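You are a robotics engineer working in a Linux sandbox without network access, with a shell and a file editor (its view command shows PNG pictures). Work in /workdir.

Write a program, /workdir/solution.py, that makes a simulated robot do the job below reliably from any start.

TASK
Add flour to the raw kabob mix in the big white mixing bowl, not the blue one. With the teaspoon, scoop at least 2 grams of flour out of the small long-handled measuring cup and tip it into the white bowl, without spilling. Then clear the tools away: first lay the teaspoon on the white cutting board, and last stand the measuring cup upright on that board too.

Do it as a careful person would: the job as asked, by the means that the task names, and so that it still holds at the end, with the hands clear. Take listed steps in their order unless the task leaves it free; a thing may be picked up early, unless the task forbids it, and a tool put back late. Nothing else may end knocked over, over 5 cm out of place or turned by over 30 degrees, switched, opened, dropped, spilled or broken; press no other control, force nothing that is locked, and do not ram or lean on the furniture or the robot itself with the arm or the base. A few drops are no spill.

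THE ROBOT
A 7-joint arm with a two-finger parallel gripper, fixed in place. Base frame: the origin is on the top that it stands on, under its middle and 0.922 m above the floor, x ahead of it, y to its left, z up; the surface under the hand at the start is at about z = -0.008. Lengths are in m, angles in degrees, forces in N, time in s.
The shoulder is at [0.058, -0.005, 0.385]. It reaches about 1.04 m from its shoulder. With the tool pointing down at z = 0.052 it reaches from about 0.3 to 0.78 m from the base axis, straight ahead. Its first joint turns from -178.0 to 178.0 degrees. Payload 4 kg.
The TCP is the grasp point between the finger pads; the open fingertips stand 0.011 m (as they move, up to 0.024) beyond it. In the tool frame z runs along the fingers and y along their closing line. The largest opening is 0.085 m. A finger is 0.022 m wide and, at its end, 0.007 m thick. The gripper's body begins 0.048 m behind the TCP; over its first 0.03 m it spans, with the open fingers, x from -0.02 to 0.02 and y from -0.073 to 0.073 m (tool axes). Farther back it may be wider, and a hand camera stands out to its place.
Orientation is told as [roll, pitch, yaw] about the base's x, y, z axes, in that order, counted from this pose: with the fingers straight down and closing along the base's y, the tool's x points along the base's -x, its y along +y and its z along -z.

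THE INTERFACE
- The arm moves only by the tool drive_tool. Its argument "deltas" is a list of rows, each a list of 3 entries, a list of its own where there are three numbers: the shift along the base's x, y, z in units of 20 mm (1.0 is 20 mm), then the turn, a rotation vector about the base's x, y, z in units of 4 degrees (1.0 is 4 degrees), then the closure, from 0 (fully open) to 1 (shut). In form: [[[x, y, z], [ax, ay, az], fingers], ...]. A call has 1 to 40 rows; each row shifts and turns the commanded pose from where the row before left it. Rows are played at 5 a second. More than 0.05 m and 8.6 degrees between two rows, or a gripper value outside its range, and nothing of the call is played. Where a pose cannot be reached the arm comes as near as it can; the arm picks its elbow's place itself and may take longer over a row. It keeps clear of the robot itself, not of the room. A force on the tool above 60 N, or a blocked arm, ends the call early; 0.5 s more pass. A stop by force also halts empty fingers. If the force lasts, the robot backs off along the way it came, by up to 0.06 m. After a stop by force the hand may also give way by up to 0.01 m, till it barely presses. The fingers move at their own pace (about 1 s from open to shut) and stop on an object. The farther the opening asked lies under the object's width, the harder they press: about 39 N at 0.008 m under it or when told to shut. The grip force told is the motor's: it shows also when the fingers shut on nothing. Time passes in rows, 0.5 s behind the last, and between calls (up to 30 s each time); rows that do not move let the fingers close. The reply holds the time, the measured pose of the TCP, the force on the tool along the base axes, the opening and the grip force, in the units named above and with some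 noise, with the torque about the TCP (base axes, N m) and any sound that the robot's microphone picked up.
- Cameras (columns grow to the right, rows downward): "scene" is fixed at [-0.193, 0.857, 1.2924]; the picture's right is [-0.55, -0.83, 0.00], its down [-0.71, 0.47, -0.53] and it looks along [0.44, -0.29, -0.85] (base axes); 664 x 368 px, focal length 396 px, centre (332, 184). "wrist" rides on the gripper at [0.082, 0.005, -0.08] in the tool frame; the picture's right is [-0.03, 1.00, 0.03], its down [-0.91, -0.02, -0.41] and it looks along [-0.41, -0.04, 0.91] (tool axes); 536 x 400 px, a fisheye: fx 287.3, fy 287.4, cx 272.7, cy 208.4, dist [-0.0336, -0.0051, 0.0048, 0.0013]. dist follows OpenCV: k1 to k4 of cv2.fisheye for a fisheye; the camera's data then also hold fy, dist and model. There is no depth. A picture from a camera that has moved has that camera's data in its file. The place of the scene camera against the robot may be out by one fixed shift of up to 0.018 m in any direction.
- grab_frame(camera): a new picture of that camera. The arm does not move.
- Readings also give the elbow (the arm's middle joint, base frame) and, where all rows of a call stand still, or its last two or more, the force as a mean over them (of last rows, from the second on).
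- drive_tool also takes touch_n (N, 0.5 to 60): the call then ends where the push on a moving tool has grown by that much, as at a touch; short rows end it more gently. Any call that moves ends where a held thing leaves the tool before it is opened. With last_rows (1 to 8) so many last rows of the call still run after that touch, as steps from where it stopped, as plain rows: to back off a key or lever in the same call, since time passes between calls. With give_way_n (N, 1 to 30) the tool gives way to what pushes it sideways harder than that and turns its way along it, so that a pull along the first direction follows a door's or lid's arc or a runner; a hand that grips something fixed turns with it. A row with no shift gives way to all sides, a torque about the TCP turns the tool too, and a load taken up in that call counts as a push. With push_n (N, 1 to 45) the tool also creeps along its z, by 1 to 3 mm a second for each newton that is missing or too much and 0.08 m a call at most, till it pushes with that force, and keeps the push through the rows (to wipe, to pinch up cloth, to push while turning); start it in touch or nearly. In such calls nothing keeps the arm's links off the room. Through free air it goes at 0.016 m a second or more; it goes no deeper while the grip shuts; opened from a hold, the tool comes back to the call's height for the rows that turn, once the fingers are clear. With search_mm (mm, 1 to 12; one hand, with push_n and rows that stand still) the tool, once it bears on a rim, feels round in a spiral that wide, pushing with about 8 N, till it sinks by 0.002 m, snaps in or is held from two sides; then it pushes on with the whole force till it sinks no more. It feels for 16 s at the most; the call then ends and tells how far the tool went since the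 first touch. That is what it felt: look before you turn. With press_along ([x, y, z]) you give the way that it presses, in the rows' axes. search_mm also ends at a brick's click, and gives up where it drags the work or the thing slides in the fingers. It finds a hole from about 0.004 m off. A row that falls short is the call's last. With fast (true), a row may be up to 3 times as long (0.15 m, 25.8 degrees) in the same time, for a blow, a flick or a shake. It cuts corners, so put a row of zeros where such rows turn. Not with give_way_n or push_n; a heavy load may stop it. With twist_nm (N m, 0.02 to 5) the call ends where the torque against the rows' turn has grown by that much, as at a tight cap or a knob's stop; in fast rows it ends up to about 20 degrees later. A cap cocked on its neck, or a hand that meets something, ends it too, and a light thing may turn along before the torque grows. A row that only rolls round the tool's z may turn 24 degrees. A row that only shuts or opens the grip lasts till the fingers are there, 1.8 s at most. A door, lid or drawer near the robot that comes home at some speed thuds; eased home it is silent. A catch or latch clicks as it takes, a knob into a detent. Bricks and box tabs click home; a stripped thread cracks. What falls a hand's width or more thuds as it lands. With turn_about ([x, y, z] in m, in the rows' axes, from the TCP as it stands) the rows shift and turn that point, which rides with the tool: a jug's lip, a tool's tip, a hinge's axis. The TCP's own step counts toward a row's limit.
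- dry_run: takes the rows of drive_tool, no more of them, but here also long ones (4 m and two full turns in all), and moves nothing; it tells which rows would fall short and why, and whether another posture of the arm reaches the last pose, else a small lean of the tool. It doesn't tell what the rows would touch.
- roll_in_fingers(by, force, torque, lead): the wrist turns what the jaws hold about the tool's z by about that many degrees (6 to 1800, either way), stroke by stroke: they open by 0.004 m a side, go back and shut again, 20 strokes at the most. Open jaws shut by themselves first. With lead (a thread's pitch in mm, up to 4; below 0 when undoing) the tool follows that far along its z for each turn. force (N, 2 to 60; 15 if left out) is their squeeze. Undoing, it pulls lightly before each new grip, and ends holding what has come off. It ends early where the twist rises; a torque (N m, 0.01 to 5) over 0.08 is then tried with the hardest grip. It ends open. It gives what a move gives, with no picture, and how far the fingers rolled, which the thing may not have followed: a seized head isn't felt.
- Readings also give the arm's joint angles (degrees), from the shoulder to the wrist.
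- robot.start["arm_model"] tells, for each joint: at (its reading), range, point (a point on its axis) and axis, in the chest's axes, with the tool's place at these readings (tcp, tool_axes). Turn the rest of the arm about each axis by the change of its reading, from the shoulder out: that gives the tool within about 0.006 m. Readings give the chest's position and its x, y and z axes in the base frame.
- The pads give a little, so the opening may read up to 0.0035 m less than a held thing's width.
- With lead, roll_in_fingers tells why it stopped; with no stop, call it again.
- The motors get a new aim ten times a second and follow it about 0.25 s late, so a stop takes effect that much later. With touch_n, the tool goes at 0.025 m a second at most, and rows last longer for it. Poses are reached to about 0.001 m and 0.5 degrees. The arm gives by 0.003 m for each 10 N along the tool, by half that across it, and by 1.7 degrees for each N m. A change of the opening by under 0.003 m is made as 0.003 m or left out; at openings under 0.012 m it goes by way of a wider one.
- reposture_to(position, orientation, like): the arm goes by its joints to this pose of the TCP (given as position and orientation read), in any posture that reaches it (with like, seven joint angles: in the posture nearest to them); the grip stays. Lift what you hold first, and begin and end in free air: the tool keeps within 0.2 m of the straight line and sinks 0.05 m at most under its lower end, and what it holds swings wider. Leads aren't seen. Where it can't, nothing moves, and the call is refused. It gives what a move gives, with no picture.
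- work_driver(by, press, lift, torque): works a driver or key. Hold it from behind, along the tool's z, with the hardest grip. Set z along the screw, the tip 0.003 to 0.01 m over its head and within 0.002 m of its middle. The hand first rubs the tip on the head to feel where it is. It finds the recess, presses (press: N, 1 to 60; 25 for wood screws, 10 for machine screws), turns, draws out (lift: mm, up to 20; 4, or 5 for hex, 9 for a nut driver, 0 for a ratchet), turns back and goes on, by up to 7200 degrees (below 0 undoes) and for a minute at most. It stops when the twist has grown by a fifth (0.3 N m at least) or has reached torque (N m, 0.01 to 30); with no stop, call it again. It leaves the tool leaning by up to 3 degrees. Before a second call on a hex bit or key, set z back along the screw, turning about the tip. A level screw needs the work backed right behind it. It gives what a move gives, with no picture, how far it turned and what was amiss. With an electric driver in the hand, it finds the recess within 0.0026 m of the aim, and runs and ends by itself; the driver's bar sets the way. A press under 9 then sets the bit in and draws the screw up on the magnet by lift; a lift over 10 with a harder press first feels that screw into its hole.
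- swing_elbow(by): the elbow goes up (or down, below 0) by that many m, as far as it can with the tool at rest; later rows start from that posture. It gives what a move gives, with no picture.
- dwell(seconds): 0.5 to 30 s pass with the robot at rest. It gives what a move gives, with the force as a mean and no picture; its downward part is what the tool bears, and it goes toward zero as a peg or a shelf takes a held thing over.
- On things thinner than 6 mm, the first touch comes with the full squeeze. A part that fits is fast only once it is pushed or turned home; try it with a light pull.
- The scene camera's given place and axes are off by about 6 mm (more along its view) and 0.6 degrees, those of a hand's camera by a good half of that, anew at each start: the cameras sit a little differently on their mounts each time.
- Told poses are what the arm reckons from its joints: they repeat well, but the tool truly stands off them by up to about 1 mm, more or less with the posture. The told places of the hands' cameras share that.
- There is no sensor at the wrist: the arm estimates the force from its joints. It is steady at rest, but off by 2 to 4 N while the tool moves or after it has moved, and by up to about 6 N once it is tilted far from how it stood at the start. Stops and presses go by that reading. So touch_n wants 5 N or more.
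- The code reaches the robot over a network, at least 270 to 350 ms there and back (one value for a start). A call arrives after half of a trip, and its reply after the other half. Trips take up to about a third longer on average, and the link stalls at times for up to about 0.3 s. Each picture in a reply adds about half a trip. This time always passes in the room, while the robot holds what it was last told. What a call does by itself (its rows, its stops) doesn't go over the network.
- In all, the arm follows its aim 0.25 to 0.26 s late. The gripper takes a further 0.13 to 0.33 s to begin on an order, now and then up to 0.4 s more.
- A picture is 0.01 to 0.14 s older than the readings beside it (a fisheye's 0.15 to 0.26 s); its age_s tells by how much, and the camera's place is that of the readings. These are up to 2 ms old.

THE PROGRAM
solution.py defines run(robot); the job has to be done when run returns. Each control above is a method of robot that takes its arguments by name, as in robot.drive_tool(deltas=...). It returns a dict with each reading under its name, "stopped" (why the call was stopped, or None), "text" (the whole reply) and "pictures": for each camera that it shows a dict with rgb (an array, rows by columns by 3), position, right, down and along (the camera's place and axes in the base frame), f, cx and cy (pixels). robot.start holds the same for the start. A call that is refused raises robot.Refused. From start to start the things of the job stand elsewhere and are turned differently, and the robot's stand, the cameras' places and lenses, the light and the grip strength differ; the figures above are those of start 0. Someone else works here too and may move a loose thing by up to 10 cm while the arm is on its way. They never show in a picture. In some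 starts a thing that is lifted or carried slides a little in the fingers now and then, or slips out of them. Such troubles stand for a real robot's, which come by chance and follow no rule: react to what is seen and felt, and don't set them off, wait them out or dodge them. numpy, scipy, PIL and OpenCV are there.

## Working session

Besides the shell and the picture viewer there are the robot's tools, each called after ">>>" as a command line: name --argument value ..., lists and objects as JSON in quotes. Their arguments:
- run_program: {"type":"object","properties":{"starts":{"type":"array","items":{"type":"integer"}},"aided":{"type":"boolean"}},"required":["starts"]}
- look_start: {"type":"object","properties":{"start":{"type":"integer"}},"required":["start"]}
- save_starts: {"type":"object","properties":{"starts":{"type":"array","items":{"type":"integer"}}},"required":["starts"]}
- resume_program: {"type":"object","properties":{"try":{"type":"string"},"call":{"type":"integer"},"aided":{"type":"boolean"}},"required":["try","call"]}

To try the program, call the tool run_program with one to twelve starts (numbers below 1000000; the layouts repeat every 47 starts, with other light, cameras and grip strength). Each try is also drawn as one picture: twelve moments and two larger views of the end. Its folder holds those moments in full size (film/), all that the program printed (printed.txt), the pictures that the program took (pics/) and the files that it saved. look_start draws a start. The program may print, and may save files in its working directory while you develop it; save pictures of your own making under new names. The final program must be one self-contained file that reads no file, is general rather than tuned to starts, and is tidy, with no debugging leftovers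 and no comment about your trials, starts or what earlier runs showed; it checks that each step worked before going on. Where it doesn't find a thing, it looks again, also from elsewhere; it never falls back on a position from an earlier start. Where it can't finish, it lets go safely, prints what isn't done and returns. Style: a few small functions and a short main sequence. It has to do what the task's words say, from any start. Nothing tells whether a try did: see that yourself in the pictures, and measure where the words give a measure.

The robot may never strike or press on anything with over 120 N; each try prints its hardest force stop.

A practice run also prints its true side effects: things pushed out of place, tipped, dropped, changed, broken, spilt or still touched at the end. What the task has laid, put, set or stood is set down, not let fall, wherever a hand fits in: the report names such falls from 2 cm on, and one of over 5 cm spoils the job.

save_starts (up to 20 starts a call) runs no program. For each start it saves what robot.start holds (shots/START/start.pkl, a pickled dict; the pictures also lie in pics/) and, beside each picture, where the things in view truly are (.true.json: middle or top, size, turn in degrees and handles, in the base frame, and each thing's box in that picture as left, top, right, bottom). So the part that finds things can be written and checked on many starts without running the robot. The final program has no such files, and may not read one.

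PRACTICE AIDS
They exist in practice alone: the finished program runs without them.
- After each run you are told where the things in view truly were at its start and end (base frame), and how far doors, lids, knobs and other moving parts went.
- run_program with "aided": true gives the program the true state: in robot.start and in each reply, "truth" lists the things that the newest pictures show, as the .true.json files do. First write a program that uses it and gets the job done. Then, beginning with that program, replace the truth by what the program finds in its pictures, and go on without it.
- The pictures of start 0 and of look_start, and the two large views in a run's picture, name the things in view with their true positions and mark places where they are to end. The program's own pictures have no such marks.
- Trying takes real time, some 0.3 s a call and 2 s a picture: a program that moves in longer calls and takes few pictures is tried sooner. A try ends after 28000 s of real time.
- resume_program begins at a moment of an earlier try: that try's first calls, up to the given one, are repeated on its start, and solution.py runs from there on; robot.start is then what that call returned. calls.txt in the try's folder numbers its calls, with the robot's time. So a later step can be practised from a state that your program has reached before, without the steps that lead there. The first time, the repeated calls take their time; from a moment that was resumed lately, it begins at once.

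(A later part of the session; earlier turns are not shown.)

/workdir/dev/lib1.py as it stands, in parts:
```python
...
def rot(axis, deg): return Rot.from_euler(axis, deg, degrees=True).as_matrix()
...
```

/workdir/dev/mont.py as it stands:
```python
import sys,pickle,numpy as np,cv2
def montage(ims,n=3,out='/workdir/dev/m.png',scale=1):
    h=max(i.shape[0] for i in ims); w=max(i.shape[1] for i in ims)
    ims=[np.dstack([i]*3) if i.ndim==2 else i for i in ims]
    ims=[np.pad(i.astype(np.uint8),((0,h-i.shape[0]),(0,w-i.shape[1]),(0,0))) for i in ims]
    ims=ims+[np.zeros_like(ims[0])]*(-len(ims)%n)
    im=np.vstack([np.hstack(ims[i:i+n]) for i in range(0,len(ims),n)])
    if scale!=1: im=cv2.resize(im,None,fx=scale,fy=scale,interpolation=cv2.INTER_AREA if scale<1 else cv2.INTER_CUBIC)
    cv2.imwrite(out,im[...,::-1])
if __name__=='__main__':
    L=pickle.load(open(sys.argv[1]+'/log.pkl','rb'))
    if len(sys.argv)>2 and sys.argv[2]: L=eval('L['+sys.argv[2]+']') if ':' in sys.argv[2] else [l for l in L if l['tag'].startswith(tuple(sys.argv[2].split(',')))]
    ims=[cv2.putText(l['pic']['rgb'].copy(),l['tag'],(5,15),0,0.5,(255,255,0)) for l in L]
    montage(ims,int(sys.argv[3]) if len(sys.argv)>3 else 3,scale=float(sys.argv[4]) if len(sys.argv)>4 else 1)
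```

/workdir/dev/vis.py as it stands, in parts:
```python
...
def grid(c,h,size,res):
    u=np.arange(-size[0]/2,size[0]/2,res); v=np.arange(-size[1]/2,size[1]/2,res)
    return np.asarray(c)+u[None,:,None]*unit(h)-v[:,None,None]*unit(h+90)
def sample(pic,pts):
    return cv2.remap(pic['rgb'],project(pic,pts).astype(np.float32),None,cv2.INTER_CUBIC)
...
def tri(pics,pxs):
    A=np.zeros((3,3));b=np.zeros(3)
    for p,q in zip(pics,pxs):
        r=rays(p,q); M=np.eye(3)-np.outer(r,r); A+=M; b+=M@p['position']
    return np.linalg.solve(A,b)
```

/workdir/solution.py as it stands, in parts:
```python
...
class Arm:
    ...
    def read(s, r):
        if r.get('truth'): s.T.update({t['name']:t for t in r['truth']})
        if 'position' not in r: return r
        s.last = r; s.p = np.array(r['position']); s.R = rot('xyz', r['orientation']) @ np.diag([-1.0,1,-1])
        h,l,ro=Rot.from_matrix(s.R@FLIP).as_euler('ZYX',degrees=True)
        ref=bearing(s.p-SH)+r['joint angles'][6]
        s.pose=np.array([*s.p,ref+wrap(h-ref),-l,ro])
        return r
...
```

View /workdir/dev/m.png

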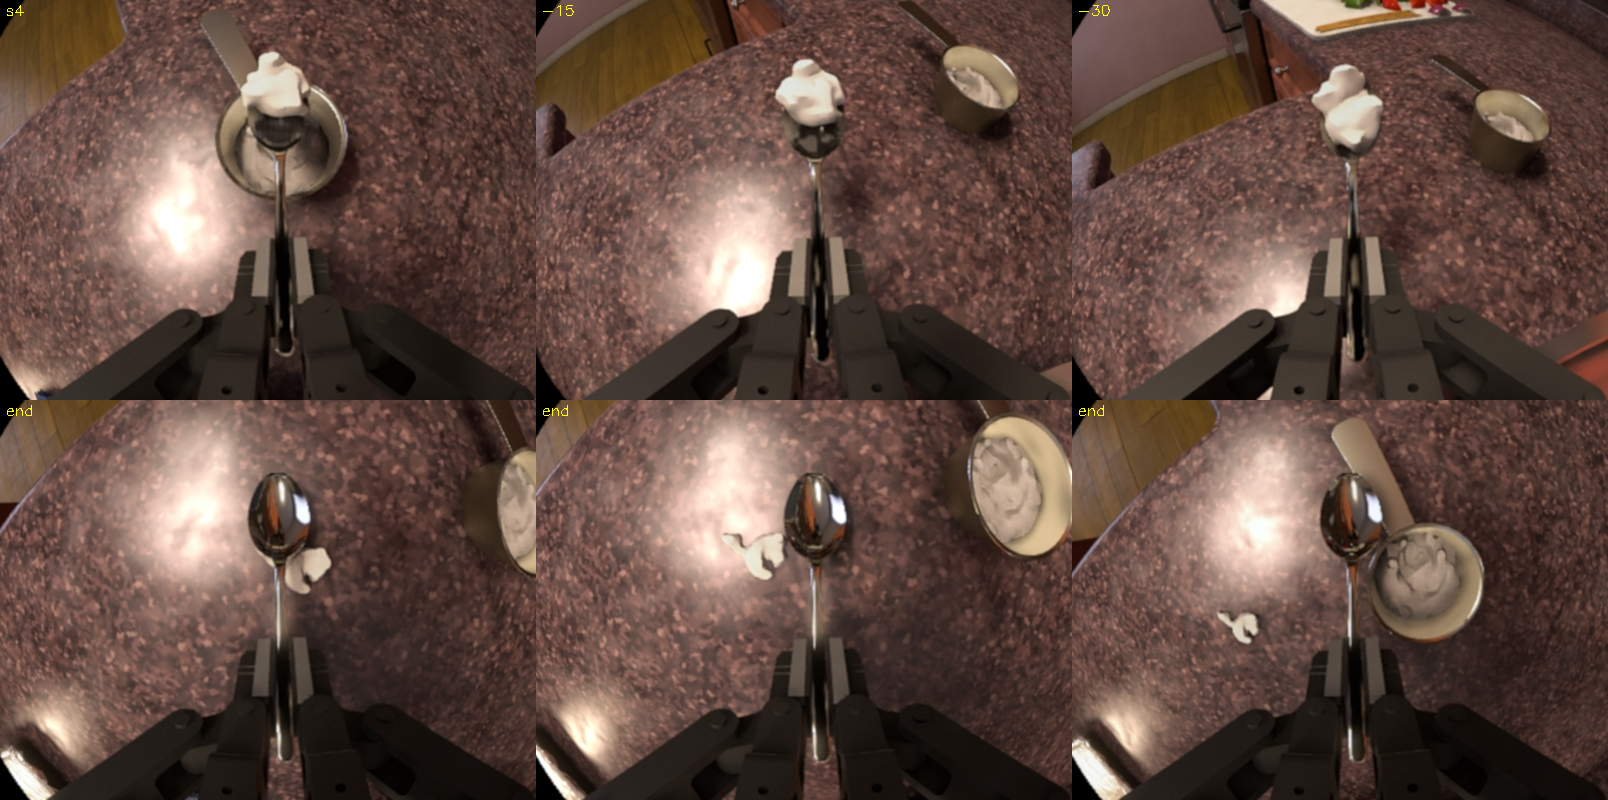

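```bash
cd /workdir
cat > dev/t3.py <<'E'
from vis import *
import json
def load(s):
    d=pickle.load(open(f'../shots/{s}/start.pkl','rb'))
    T={x['name']:x for x in json.load(open(f'../shots/{s}/pics/000_scene.true.json'))['things']}
    b=T['cutting board']; R=rot('z',b['yaw']); c=np.r_[b['centre'][:2],b['foot_top_z'][0]]
    p=d['pictures']['scene']
    return dict(p,position=R.T@(p['position']-c),right=R.T@p['right'],down=R.T@p['down'],along=R.T@p['along']),T,R,c
K={0:(177,222),5:(44,70),6:(157,179),4:(158,247),16:(67,121),8:(121,219),12:(130,103),27:(172,183)}
print('knob',tri([load(s)[0] for s in K],K.values()))
K={5:(48,95),16:(69,145),12:(137,121),6:(157,200),27:(170,196)}
print('corner',tri([load(s)[0] for s in K],K.values()))
for s in (0,1,2,3,9,13,27,32):
    p,T,R,c=load(s)
    print(s,{n[:9]:list((R.T@(np.array(t['centre'])-c)).round(2).tolist()) for n,t in T.items() if any(k in n for k in('candle','orchid','mill','bottle','brush','easel','pepper m'))})
print([load(s)[1]['teaspoon']['tilt'] for s in range(36)])
ims=[]
for s in range(36):
    p,T,R,c=load(s); ims.append(sample(p,grid([0.3,-0.05,0.01],0,(1.25,0.75),0.004)))
montage(ims,6)
E
cd dev; python3 t3.py
```

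```text
knob [-0.1472  0.1105  0.5407]
corner [-0.1662  0.1039  0.5135]
0 {'pillar ca': [0.94, -0.35, 0.37], 'potted or': [0.96, -0.2, 0.51], 'pastry br': [0.68, -0.52, 0.0]}
1 {'pastry br': [0.68, -0.5, 0.01]}
2 {}
3 {}
9 {}
13 {}
27 {}
32 {}
[0, 0, 0, 0, 0, 0, 0, 0, 0, 0, 0, 0, 0, 0, 0, 0, 0, 0, 0, 0, 0, 0, 0, 0, 0, 0, 0, 0, 0, 0, 0, 0, 0, 0, 0, 0]
```

View /workdir/dev/m.png

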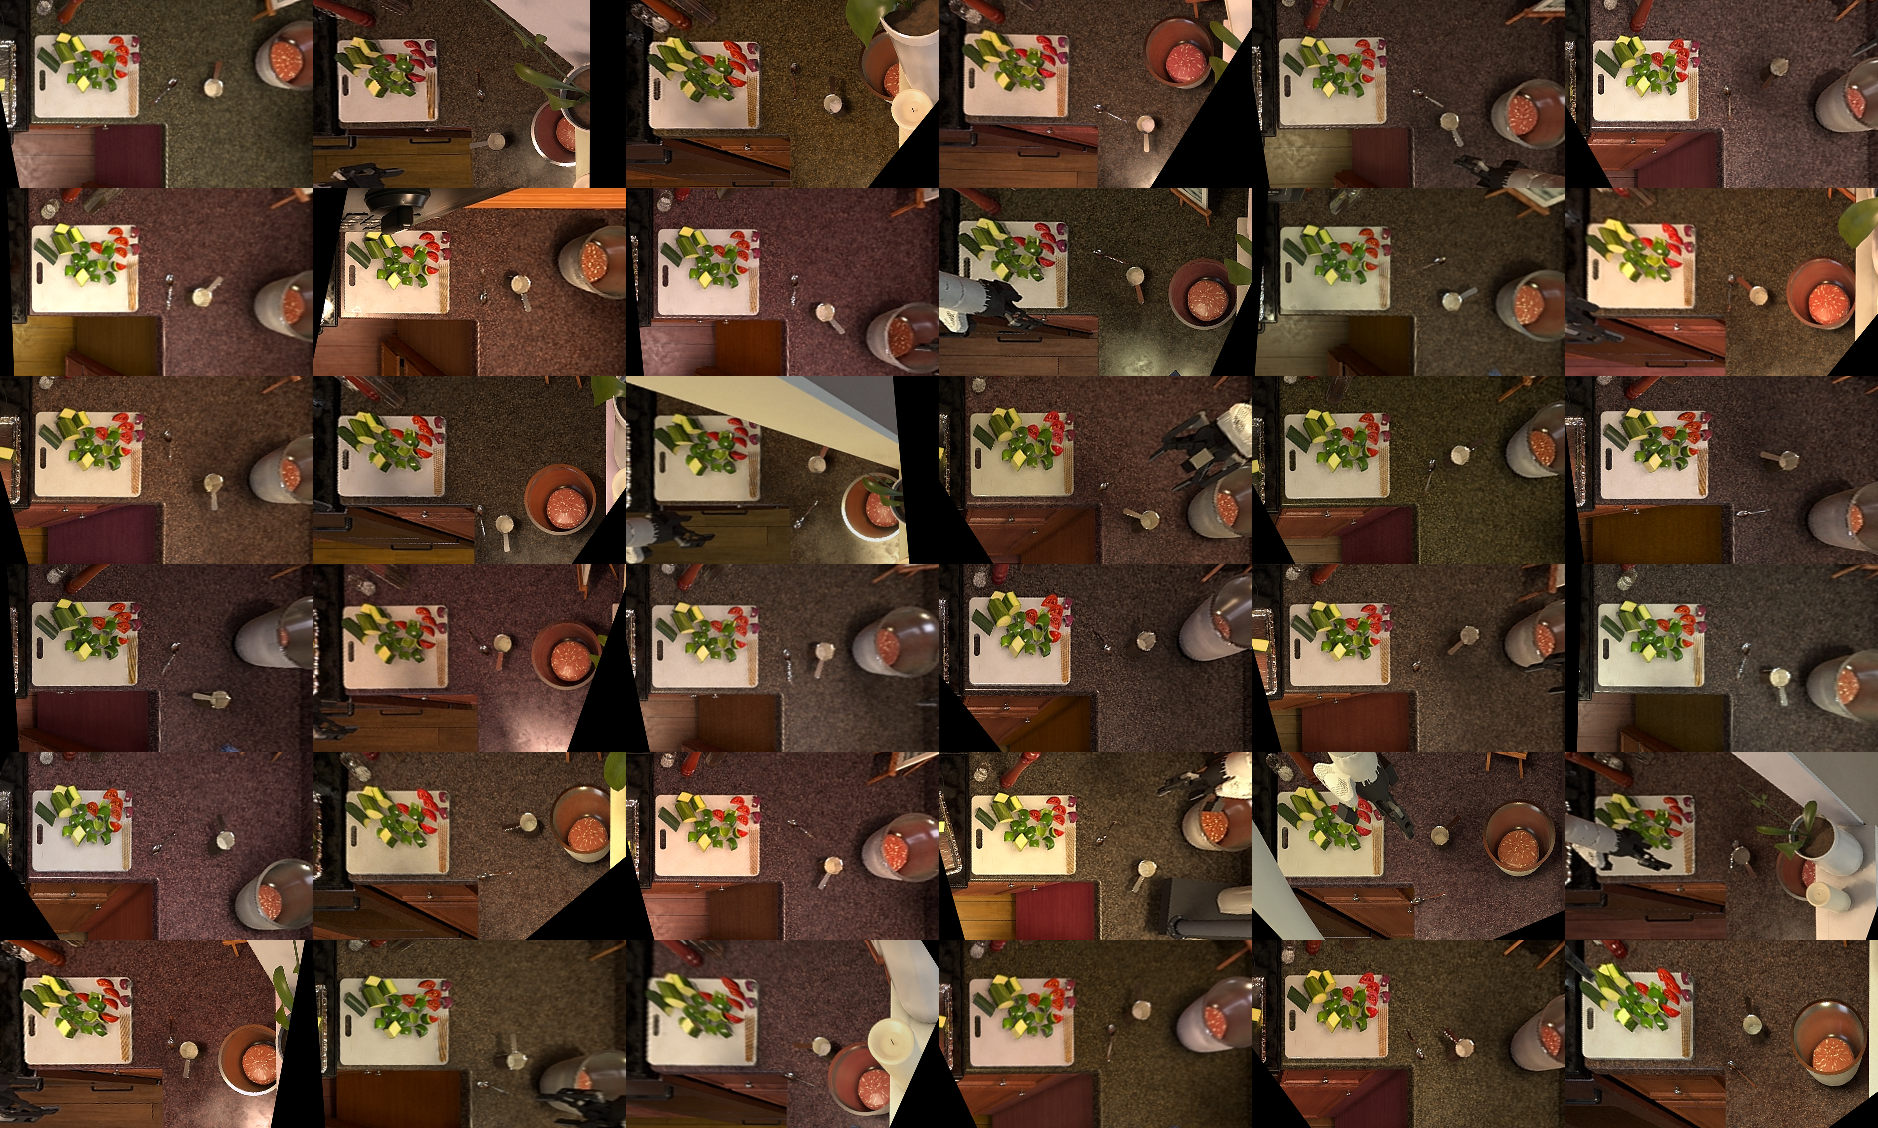

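```bash
cd /workdir && cat > dev/mo.py <<'E'
from itertools import product
import cv2, pickle
import numpy as np
from scipy.spatial.transform import Rotation as Rot
np.set_printoptions(precision=4,suppress=True,linewidth=200)

UP = np.array([0.0, 0.0, 1.0])
FLIP = np.diag([1.0, -1.0, -1.0, 1.0])
FINGERTIP = np.array([0.011, 0.0235])
# Balls round the hand (x, y, z, radius), in hand axes: x to the camera's side, z to the wrist.
HAND = np.array([[0, 0, .02, .025], [0, .04, .06, .03], [0, -.04, .06, .03], [0, 0, .11, .045], [.08, 0, .09, .03],
                 [.02, 0, .17, .07], [0, 0, .24, .05], [0, 0, .31, .06]])

def wrap(angle): return (angle + 180) % 360 - 180
def unit(angle): return np.array([np.cos(np.radians(angle)), np.sin(np.radians(angle)), 0.0])
def bearing(v): return np.degrees(np.arctan2(v[..., 1], v[..., 0]))

def frame(place=(0, 0, 0), heading=0, pitch=0, roll=0):
    m = np.eye(4)
    m[:3, :3] = Rot.from_euler("ZYX", [heading, pitch, roll], degrees=True).as_matrix()
    m[:3, 3] = place
    return m
inv=np.linalg.inv
def apply(m, points): return np.asarray(points) @ m[:3, :3].T + m[:3, 3]
class Trouble(Exception): pass

def steps(poses, shift, turn):
    way = [poses[0]]
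    for a, b in zip(poses, poses[1:]):
        n = max(np.linalg.norm(b[:3] - a[:3]) / shift, np.abs(b[3:] - a[3:]).sum() / turn)
        way += list(np.linspace(a, b, int(np.ceil(n)) + 1)[1:])
    return np.array(way)

class Arm:
    def __init__(self, robot):
        self.robot, model = robot, robot.start["arm_model"]
        joints = np.array([*model["point"][1::2], model["tcp"]])
        self.links = np.linalg.norm(np.diff(joints, axis=0), axis=1)
        self.shoulder = joints[0] + robot.start["chest position"]
        self.closure, self.counter, self.round, self.board = 0.0, 0.0, {}, None
        self.reading = robot.start
        self.settle(bearing(np.array(robot.start["position"])) + robot.start["joint angles"][6])

    def hand(self):
        roll, pitch, yaw = self.reading["orientation"]
        return frame(self.reading["position"], yaw + 180, -pitch, -roll)

    def pose_of(self, hand, near=None):
        near = bearing(hand[:3, 3] - self.shoulder) if near is None else near
        heading, pitch, roll = Rot.from_matrix(hand[:3, :3]).as_euler("ZYX", degrees=True)
        return np.array([*hand[:3, 3], near + wrap(heading - near), pitch, roll])

    def settle(self, near):
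        self.pose = self.pose_of(self.hand(), near)

    def joints(self, poses):
        axes = Rot.from_euler("ZYX", poses[:, 3:], degrees=True)
        upper, fore, hand = self.links
        wrist = poses[:, :3] + axes.apply(UP * hand) - self.shoulder
        span = np.linalg.norm(wrist, axis=1)
        q4 = np.arccos(np.clip((span ** 2 - upper ** 2 - fore ** 2) / (2 * upper * fore), -1, 1))
        q2 = np.arccos(wrist[:, 2] / span) - np.arctan2(fore * np.sin(q4), upper + fore * np.cos(q4))
        q1 = np.radians(bearing(wrist))
        q5, q6, q7 = (Rot.from_euler("ZY", np.c_[q1, q2 + q4]).inv() * axes * Rot.from_euler("y", np.pi)).as_euler("ZYZ").T
        return np.degrees(np.c_[q1, q2, 0 * q1, q4, -q5, q6, -q7]), span

    def room(self, poses, parts=False):
        q, span = self.joints(poses)
        twist = poses[:, 3] - q[:, 0]
        axes = Rot.from_euler("ZYX", poses[:, 3:], degrees=True).as_matrix()
        balls = poses[:, None, :3] + HAND[:, :3] @ axes.transpose(0, 2, 1)
        height = balls[..., 2] - self.counter
        gaps = [self.links[:2].sum() - 0.004 - span, span - 0.27, (114 - q[:, 5]) * 0.003, (155 - abs(twist)) * 0.001,
                (135 - abs(q[:, 4])) * 0.0005, height - HAND[:, 3]]
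        for middle, radius, top in self.round.values():
            out = np.linalg.norm(balls[..., :2] - middle[:2], axis=-1) - radius
            gaps.append(np.hypot(out, np.maximum(height - top, 0)) - HAND[:, 3])
        if self.board is not None:
            u, v, _ = np.moveaxis(apply(inv(self.board), balls), -1, 0)
            gaps += [np.maximum(0.09 - v, 0.47 - height) - HAND[:, 3], 0.84 - u - HAND[:, 3]]
        if parts: return np.array([g.min() for g in gaps])
        return min(g.min() for g in gaps)

    def route(self, hands, over):
        poses = [self.pose_of(hands[0])]
        for hand in hands[1:]:
            poses.append(self.pose_of(hand, poses[-1][3]))
        lifted = [np.r_[p[:2], max(p[2], self.counter + over), p[3:]] for p in (self.pose, poses[0])]
        return [self.pose, *lifted, *poses]

    def rows(self, way):
        axes = Rot.from_euler("ZYX", way[:, 3:], degrees=True)
        turns = (axes[1:] * axes[:-1].inv()).as_rotvec(degrees=True)
        return [[list(s / 0.02), list(t / 4), self.closure] for s, t in zip(np.diff(way[:, :3], axis=0), turns)]

    def choose(self, options, over=0.19):
        """options: (cost, hands, tag)"""
        ranked = []
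        for cost, hands, tag in options:
            poses = self.route(hands, over)
            room = self.room(np.array(poses[3:]))
            if room > 0:
                ranked.append((cost - min(room, 0.03), poses, hands, tag))
        for c, poses, hands, tag in sorted(ranked, key=lambda r: r[0])[:8]:
            t=self.robot.dry_run(deltas=self.rows(steps(poses, 0.2, 40)))["text"]
            if "would fall short" not in t:
                print('  chose',tag,'room',(self.room(np.array(poses[3:]),True)*1000).round())
                return hands
            print('  dry',tag,t)
        return None

    def drive(self, poses, shift=0.04, turn=8, **stops):
        way = steps([self.pose, *poses], shift, turn)
        for i in range(0, len(way) - 1, 40):
            self.reading = self.robot.drive_tool(deltas=self.rows(way[i:i + 41]), **stops)
            self.pose = way[i:i + 41][-1]
            if self.reading["stopped"] or "out of reach" in self.reading["text"]:
                print('STOP',self.reading["stopped"],[l for l in self.reading["text"].split('\n') if 'reach' in l])
                self.settle(self.pose[3])
                return False
        return True

    def travel(self, hand, over=0.19, **pace):
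        return self.drive(self.route([hand], over)[1:], **pace)

    def follow(self, hands, **pace):
        return self.drive(self.route(hands, 0)[3:], **pace)

    def grip(self, opening):
        self.closure = 1 - opening / 0.085
        self.reading = self.robot.drive_tool(deltas=[[[0, 0, 0], [0, 0, 0], self.closure]] * 2)
        return self.reading["finger_gap"]

def raised(hand, by): return frame(UP * by) @ hand

def spoon_grip(lean, roll=0, at=-0.030):
    return frame([at, 0, 0.0008], 0, 0, roll) @ frame(pitch=-lean) @ frame([FINGERTIP[0], 0, FINGERTIP[1]])

TIP = frame([0.07, 0, 0.011])
SCOOP = np.array([[-1, 75, 56], [-2, 25, 56], [1, 5, 56], [10, 5, 48], [21, 6, 39], [25, 15, 30], [26, 30, 17], [26, 48, 2], [22, 66, -5]])
def scoop(cup, heading, roll, swing, hold):
    out=[]
    for x,z,pitch in SCOOP:
        k=np.clip(pitch/35,0,1)
        out.append(frame(cup, heading+swing*(1-k)) @ frame([x/1000,0,z/1000],0,pitch) @ frame([0,0,-.003],roll=roll*k) @ frame([0,0,.003])@inv(TIP) @ hold)
    return out
def scoop_options(arm,cup,hold):
    az=bearing(cup-arm.shoulder)
    for side,off,roll,swing in product((1,-1),range(0,150,10),(0,8,16,24),(0,25)):
        yield roll*0.0015+swing*0.0002, scoop(cup,az+side*off,-side*roll,-side*swing,hold),(side*off,roll,swing)
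def pour_options(arm,bowl,hold):
    az=bearing(bowl-arm.shoulder)
    for side,off,(pitch,roll),swing,near in product((1,-1),range(0,150,15),((78,0),(72,30),(62,60)),(0,40),(0,0.03)):
        yield roll*0.0004+swing*0.0001+near*.2,[frame(bowl-near*unit(az)+UP*np.interp(k,[0,.25,.6,1],[.165,.15,.105,.095]),az+side*(off-swing*(1-k)),-5+k*(pitch+5),-side*roll*k)@inv(TIP)@hold for k in np.linspace(0,1,7)],(side*off,roll,swing,near)
def view_options(arm,eye,target,distance,heading):
    az=bearing(target-arm.shoulder)
    for off,tilt in product(range(-120,121,20),(0,10,20,30,-10,-20)):
        yield abs(off)*0.0001+abs(tilt)*0.001,[frame(target,az,-tilt)@frame(UP*distance,heading-az+off,-12)@frame(-eye)],(off,tilt)
def cup_grip(heading,lean):
    return frame(UP*0.040,heading,-lean)
E
cat > dev/t4.py <<'E'
from mo import *
import json,io,contextlib
class Fake:
    def __init__(s,n): s.start=pickle.load(open(f'../shots/{n}/start.pkl','rb'))
    def dry_run(s,deltas): assert len(deltas)<=40; return {'text':''}
def best(arm,opts):
    r=[(c-min(m,0.03),t,m) for c,h,t in opts for m in [arm.room(np.array(arm.route(h,0)[3:]))] if m>0]
    if not r: return None
    r=min(r); return r[1],int(r[2]*1000)
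for s in range(36):
    T={x['name']:x for x in json.load(open(f'../shots/{s}/pics/000_scene.true.json'))['things']}
    a=Arm(Fake(s)); z0=a.counter=T['teaspoon']['foot_top_z'][0]
    F=lambda n: frame([*T[n]['centre'][:2],z0],T[n]['yaw'])
    a.board=F('cutting board'); cup=apply(F('measuring cup of flour'),[-.0345,0,0]); bowl=F('mixing bowl')[:3,3]; sp=F('teaspoon')
    a.round=dict(bowl=(bowl,.126,.115),cup=(cup,.036,.044))
    g=best(a,[(abs(l-32)*.001+abs(r)*.003,[sp@spoon_grip(l,r)],(l,r)) for l in (24,28,32,36,40) for r in (0,5,-5)])
    g2=best(a,[(abs(l)*.001+abs(r)*.003,[sp@frame(heading=180)@spoon_grip(l,r,-0.01)],(l,r)) for l in (0,10,20,30) for r in (0,8,-8)])
    H=spoon_grip(32)
    print(s,int(wrap(T['teaspoon']['yaw']-bearing(sp[:3,3]-a.shoulder))),'grasp',g,'rev',g2,'scoop',best(a,scoop_options(a,cup,H)),'pour',best(a,pour_options(a,bowl,H)))
E
cd dev; time python3 t4.py
```

```text
0 -47 grasp ((32, 0), 18) rev ((0, 0), 19) scoop ((-80, 0, 0), 34) pour ((-75, 60, 40, 0), 30)
1 -172 grasp None rev ((20, 0), 20) scoop ((-100, 0, 0), 32) pour ((-105, 30, 40, 0.03), 29)
2 -1 grasp ((24, 0), 20) rev None scoop ((-100, 0, 0), 32) pour ((45, 60, 40, 0), 21)
3 65 grasp ((32, 0), 18) rev ((0, 0), 19) scoop ((-100, 0, 0), 30) pour ((-90, 30, 40, 0.03), 34)
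4 65 grasp ((32, 0), 3) rev ((0, 0), 19) scoop ((-100, 0, 0), 32) pour ((-105, 30, 40, 0), 30)
5 7 grasp ((24, 5), 4) rev None scoop ((-90, 8, 25), 28) pour ((-105, 30, 40, 0), 29)
6 -4 grasp ((24, -5), 11) rev None scoop ((-90, 0, 0), 34) pour ((-105, 30, 40, 0), 27)
7 174 grasp None rev ((0, 0), 19) scoop ((-90, 0, 0), 34) pour ((75, 30, 40, 0.03), 24)
8 -6 grasp ((24, 0), 15) rev None scoop ((-90, 0, 0), 34) pour ((-135, 0, 40, 0), 25)
9 73 grasp ((32, -5), 11) rev ((0, 8), 5) scoop ((-90, 0, 25), 29) pour ((-105, 30, 40, 0.03), 29)
10 -69 grasp ((32, 0), 18) rev ((0, -8), 18) scoop ((-100, 0, 0), 32) pour ((75, 30, 40, 0), 30)
11 -11 grasp ((24, 0), 20) rev None scoop ((-90, 0, 0), 32) pour ((-105, 30, 40, 0), 32)
12 8 grasp ((32, 0), 18) rev None scoop ((-90, 0, 0), 34) pour ((-105, 30, 40, 0), 32)
13 3 grasp None rev None scoop ((-90, 0, 0), 32) pour ((-135, 0, 40, 0), 26)
14 151 grasp ((28, 5), 0) rev ((0, 0), 19) scoop ((-80, 0, 0), 34) pour ((-135, 0, 40, 0), 27)
15 129 grasp None rev ((0, 0), 19) scoop ((-90, 0, 0), 34) pour ((75, 0, 40, 0), 18)
16 -14 grasp ((24, 0), 20) rev None scoop ((-90, 8, 25), 34) pour ((45, 60, 40, 0), 39)
17 101 grasp ((28, 0), 19) rev ((0, 0), 19) scoop ((-90, 0, 0), 34) pour ((45, 0, 0, 0), 29)
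18 -24 grasp ((32, 0), 18) rev None scoop ((-100, 0, 0), 32) pour ((-75, 60, 40, 0), 34)
19 -141 grasp None rev ((10, 0), 20) scoop ((-90, 8, 25), 34) pour ((-105, 30, 40, 0), 35)
20 9 grasp ((24, 0), 20) rev None scoop ((-90, 0, 25), 18) pour ((-90, 30, 40, 0), 28)
21 -152 grasp None rev ((10, 0), 20) scoop ((-90, 0, 25), 29) pour ((75, 30, 40, 0.03), 24)
22 157 grasp None rev ((0, 0), 19) scoop ((-90, 8, 25), 34) pour ((-105, 30, 40, 0.03), 34)
23 -14 grasp ((24, 0), 19) rev None scoop ((-50, 0, 0), 30) pour ((-135, 0, 40, 0.03), 27)
24 129 grasp None rev ((0, 0), 19) scoop ((-80, 0, 0), 26) pour ((45, 0, 0, 0.03), 28)
25 106 grasp ((32, 0), 18) rev ((0, 0), 19) scoop ((-90, 8, 25), 20) pour ((-105, 30, 40, 0.03), 28)
26 61 grasp ((32, 0), 18) rev ((0, 0), 2) scoop ((-100, 0, 0), 28) pour ((-105, 30, 40, 0), 31)
27 86 grasp ((32, 0), 18) rev ((0, 0), 19) scoop ((-90, 0, 0), 5) pour None
28 115 grasp ((32, 0), 18) rev ((0, 0), 19) scoop ((-80, 0, 0), 29) pour ((-105, 30, 40, 0), 35)
29 -17 grasp ((24, 0), 3) rev None scoop ((-100, 0, 0), 32) pour ((75, 0, 40, 0.03), 25)
30 -176 grasp None rev ((10, 0), 20) scoop ((-100, 0, 25), 33) pour ((-105, 30, 40, 0), 34)
31 78 grasp ((24, 0), 19) rev ((0, 0), 19) scoop ((-100, 0, 0), 31) pour ((90, 0, 40, 0), 27)
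32 74 grasp ((32, 0), 18) rev ((0, 0), 19) scoop ((-90, 0, 0), 33) pour ((-135, 0, 40, 0), 26)
33 -3 grasp ((24, 0), 20) rev None scoop ((-80, 24, 25), 33) pour ((-105, 30, 40, 0.03), 33)
34 -158 grasp None rev ((0, 0), 19) scoop ((-100, 0, 0), 31) pour ((-105, 30, 40, 0), 30)
35 55 grasp ((32, 0), 18) rev ((0, 0), 19) scoop ((-80, 0, 0), 34) pour ((-105, 30, 40, 0), 25)
real	0m16.350s
user	0m16.230s
sys	0m0.134s
```

```bash
cd /workdir && python3 - <<'E'
s=open('dev/mo.py').read()
s=s.replace("(135 - abs(q[:, 4])) * 0.0005, height","height")
a=s.index("def pour_options"); b=s.index("def view_options")
s=s[:a]+'''def pour_options(arm,bowl,hold):
    az=bearing(bowl-arm.shoulder)
    for off,roll,swing,near in product(range(-140,141,20),(0,30,-30,60,-60),(0,40,-40,80,-80),(0,0.03)):
        pitch=78-roll**2/225
        yield abs(roll)*0.0002+abs(swing)*0.0001+near*.3,[frame(bowl-near*unit(az)+UP*np.interp(k,[0,.25,.6,1],[.165,.15,.105,.095]),az+off+swing*k,-5+k*(pitch+5),roll*k)@inv(TIP)@hold for k in np.linspace(0,1,7)],(off,roll,swing,near)
'''+s[b:]
s=s.replace("ranked.append((cost - min(room, 0.03), poses","ranked.append((cost - min(room, 0.025) + abs(poses[3][3]-self.pose[3])*0.00005, poses")
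open('dev/mo.py','w').write(s)
E
cat > dev/aid1.py <<'E'
def run(robot):
    a=Arm(robot); T={t['name']:t for t in robot.start['truth']}; log=[]
    z0=a.counter=T['teaspoon']['foot_top_z'][0]
    w=robot.start['pictures']['wrist']; eye=apply(inv(a.hand()),w['position'])
    F=lambda n: frame([*T[n]['centre'][:2],z0],T[n]['yaw'])
    CUP='measuring cup of flour'
    def look(tag,held=None):
        r=robot.grab_frame(camera='wrist'); T.update({t['name']:t for t in r['truth']})
        log.append(dict(tag=tag,pic=r['pictures']['wrist'],hand=a.hand(),truth={k:T[k] for k in ('teaspoon',CUP,'mixing bowl','cutting board')},gap=a.reading['finger_gap']))
        pickle.dump(log,open('log.pkl','wb'))
        a.round.update(bowl=(F('mixing bowl')[:3,3],.126,.115),cup=(apply(F(CUP),[-.0345*T[CUP]['size'][0]/.14,0,0]),.036,.044))
        print(tag,a.reading['time_s'],np.round(a.reading['joint angles']).astype(int),a.reading['finger_gap'],*( [(apply(inv(a.hand()),T[held]['centre'])*1000).round(1),T[held]['tilt']] if held else []))
    def pick(opts,**kw):
        h=a.choose(opts,**kw)
        if h is None: raise Trouble('no way')
        return h
    def view(t,d,h,tag):
        a.travel(pick(view_options(a,eye,t,d,h),over=0.17)[0],over=0.17); look(tag)
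    a.board=F('cutting board'); look('start')
    try:
        for u,v,off in ((.1,-.08,60),(.36,-.02,40),(.38,-.22,40),(.62,-.18,0),(.5,0,-50),(.38,-.12,-50)):
            t=apply(a.board,[u,v,0]); view(t,0.3,bearing(t-a.shoulder)+off,'survey')
        t=a.round['cup'][0]; view(t,0.2,bearing(t-a.shoulder),'cup')
        t=F('teaspoon')[:3,3]; view(t,0.2,bearing(t-a.shoulder),'spoon')
        def take(g):
            sp=F('teaspoon'); a.grip(0.05); a.travel(raised(g,0.045),over=0.12); look('pre')
            if np.abs(F('teaspoon')-sp).max()>0.003: return False
            a.grip(0.024); a.follow([raised(g,0.012)],shift=0.015); a.follow([g],shift=0.003,touch_n=7); a.grip(0); look('shut','teaspoon')
            a.follow([raised(g,0.06)],shift=0.015); look('up','teaspoon'); return a.reading['finger_gap']>0.002
        for k in range(4):
            sp=F('teaspoon')
            g=a.choose([(abs(l-32)*.001+abs(r)*.003,[sp@spoon_grip(l,r)],(l,r)) for l in (24,28,32,36,40) for r in (0,5,-5)],over=0.12)
            if g is not None:
                if take(g[0]): break
                continue
            g=pick([(abs(l)*.001+abs(r)*.003,[sp@frame(heading=180)@spoon_grip(l,r,-0.01)],(l,r)) for l in (0,10,20,30) for r in (0,8,-8)],over=0.12)
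            take(g[0]); a.follow([raised(g[0],0.01),g[0]],shift=.01); a.grip(0.03); a.follow([raised(g[0],0.08)])
            raise Trouble('needs turning')
        hold=inv(sp)@g[0]
        for k in range(2):
            cup=a.round['cup'][0]
            view(cup+0.055*unit(a.pose[3]+90),0.26,a.pose[3],'cup2'); cup=a.round['cup'][0]
            s=pick(scoop_options(a,cup,hold)); a.travel(s[0],over=.17); look('over','teaspoon')
            a.follow(s[1:2],shift=.01); a.follow(s[2:],shift=.004,turn=2.5); look('full','teaspoon')
            s=pick(pour_options(a,a.round['bowl'][0],hold)); a.travel(s[0],shift=.015,turn=4,over=.17); look('carry','teaspoon')
            a.follow(s[1:],shift=.012,turn=5); look('tipped','teaspoon'); a.follow(s[::-1]); look('empty','teaspoon')
        top=T['cutting board']['foot_top_z'][1]-z0
        view(apply(a.board,[0.03,-.11,0]),0.3,a.pose[3],'board')
        s=pick([(abs(h-180)*.0005+(u+.08)*.2,[a.board@frame([u,-.115,top+.001],h)@hold],(u,h)) for u in (-.08,-.06,-.04,-.02) for h in (180,170,160,150)]+[(0,[a.board@frame([-.05,-.115,top+.001],0)@hold],0)])[0]
        a.travel(raised(s,.012)); a.follow([s],shift=.003,touch_n=6); a.grip(.024); a.follow([raised(s,.08)]); look('laid')
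    except Trouble as e: print(e)
    try:
        top=T['cutting board']['foot_top_z'][1]-z0
        a.grip(.085); t=a.round['cup'][0]; view(t,0.2,bearing(t-a.shoulder),'cup3')
        cup=frame(a.round.pop('cup')[0],T[CUP]['yaw'])
        s=pick([(abs(l)*.0005+abs(wrap(2*g))*.0001+abs(wrap(2*h))*.00005,[cup@cup_grip(g,l),a.board@frame([.09,-.11,top],h)@cup_grip(g,l)],(g,l,h)) for g in (0,20,-20,40,-40,180,160,200,140,220) for l in (0,10,20,30) for h in range(0,360,20)])
        a.travel(raised(s[0],.05),over=.12); look('precup'); a.follow([s[0]],shift=.01,touch_n=8); look('cupdown',CUP); a.grip(0); look('cupshut',CUP)
        a.follow([raised(s[0],.055)],shift=.01); look('cupup',CUP); a.travel(raised(s[1],.045),over=0,shift=.02,turn=5); look('cupover',CUP)
        a.follow([raised(s[1],.008)],shift=.01); a.follow([raised(s[1],-.004)],shift=.002,touch_n=6); look('cupset',CUP); a.grip(.085); a.follow([raised(s[1],.1)],shift=.015); look('end')
    except Trouble as e: print(e)
E
cat dev/mo.py dev/aid1.py > solution.py
```

```text
(no output)
```

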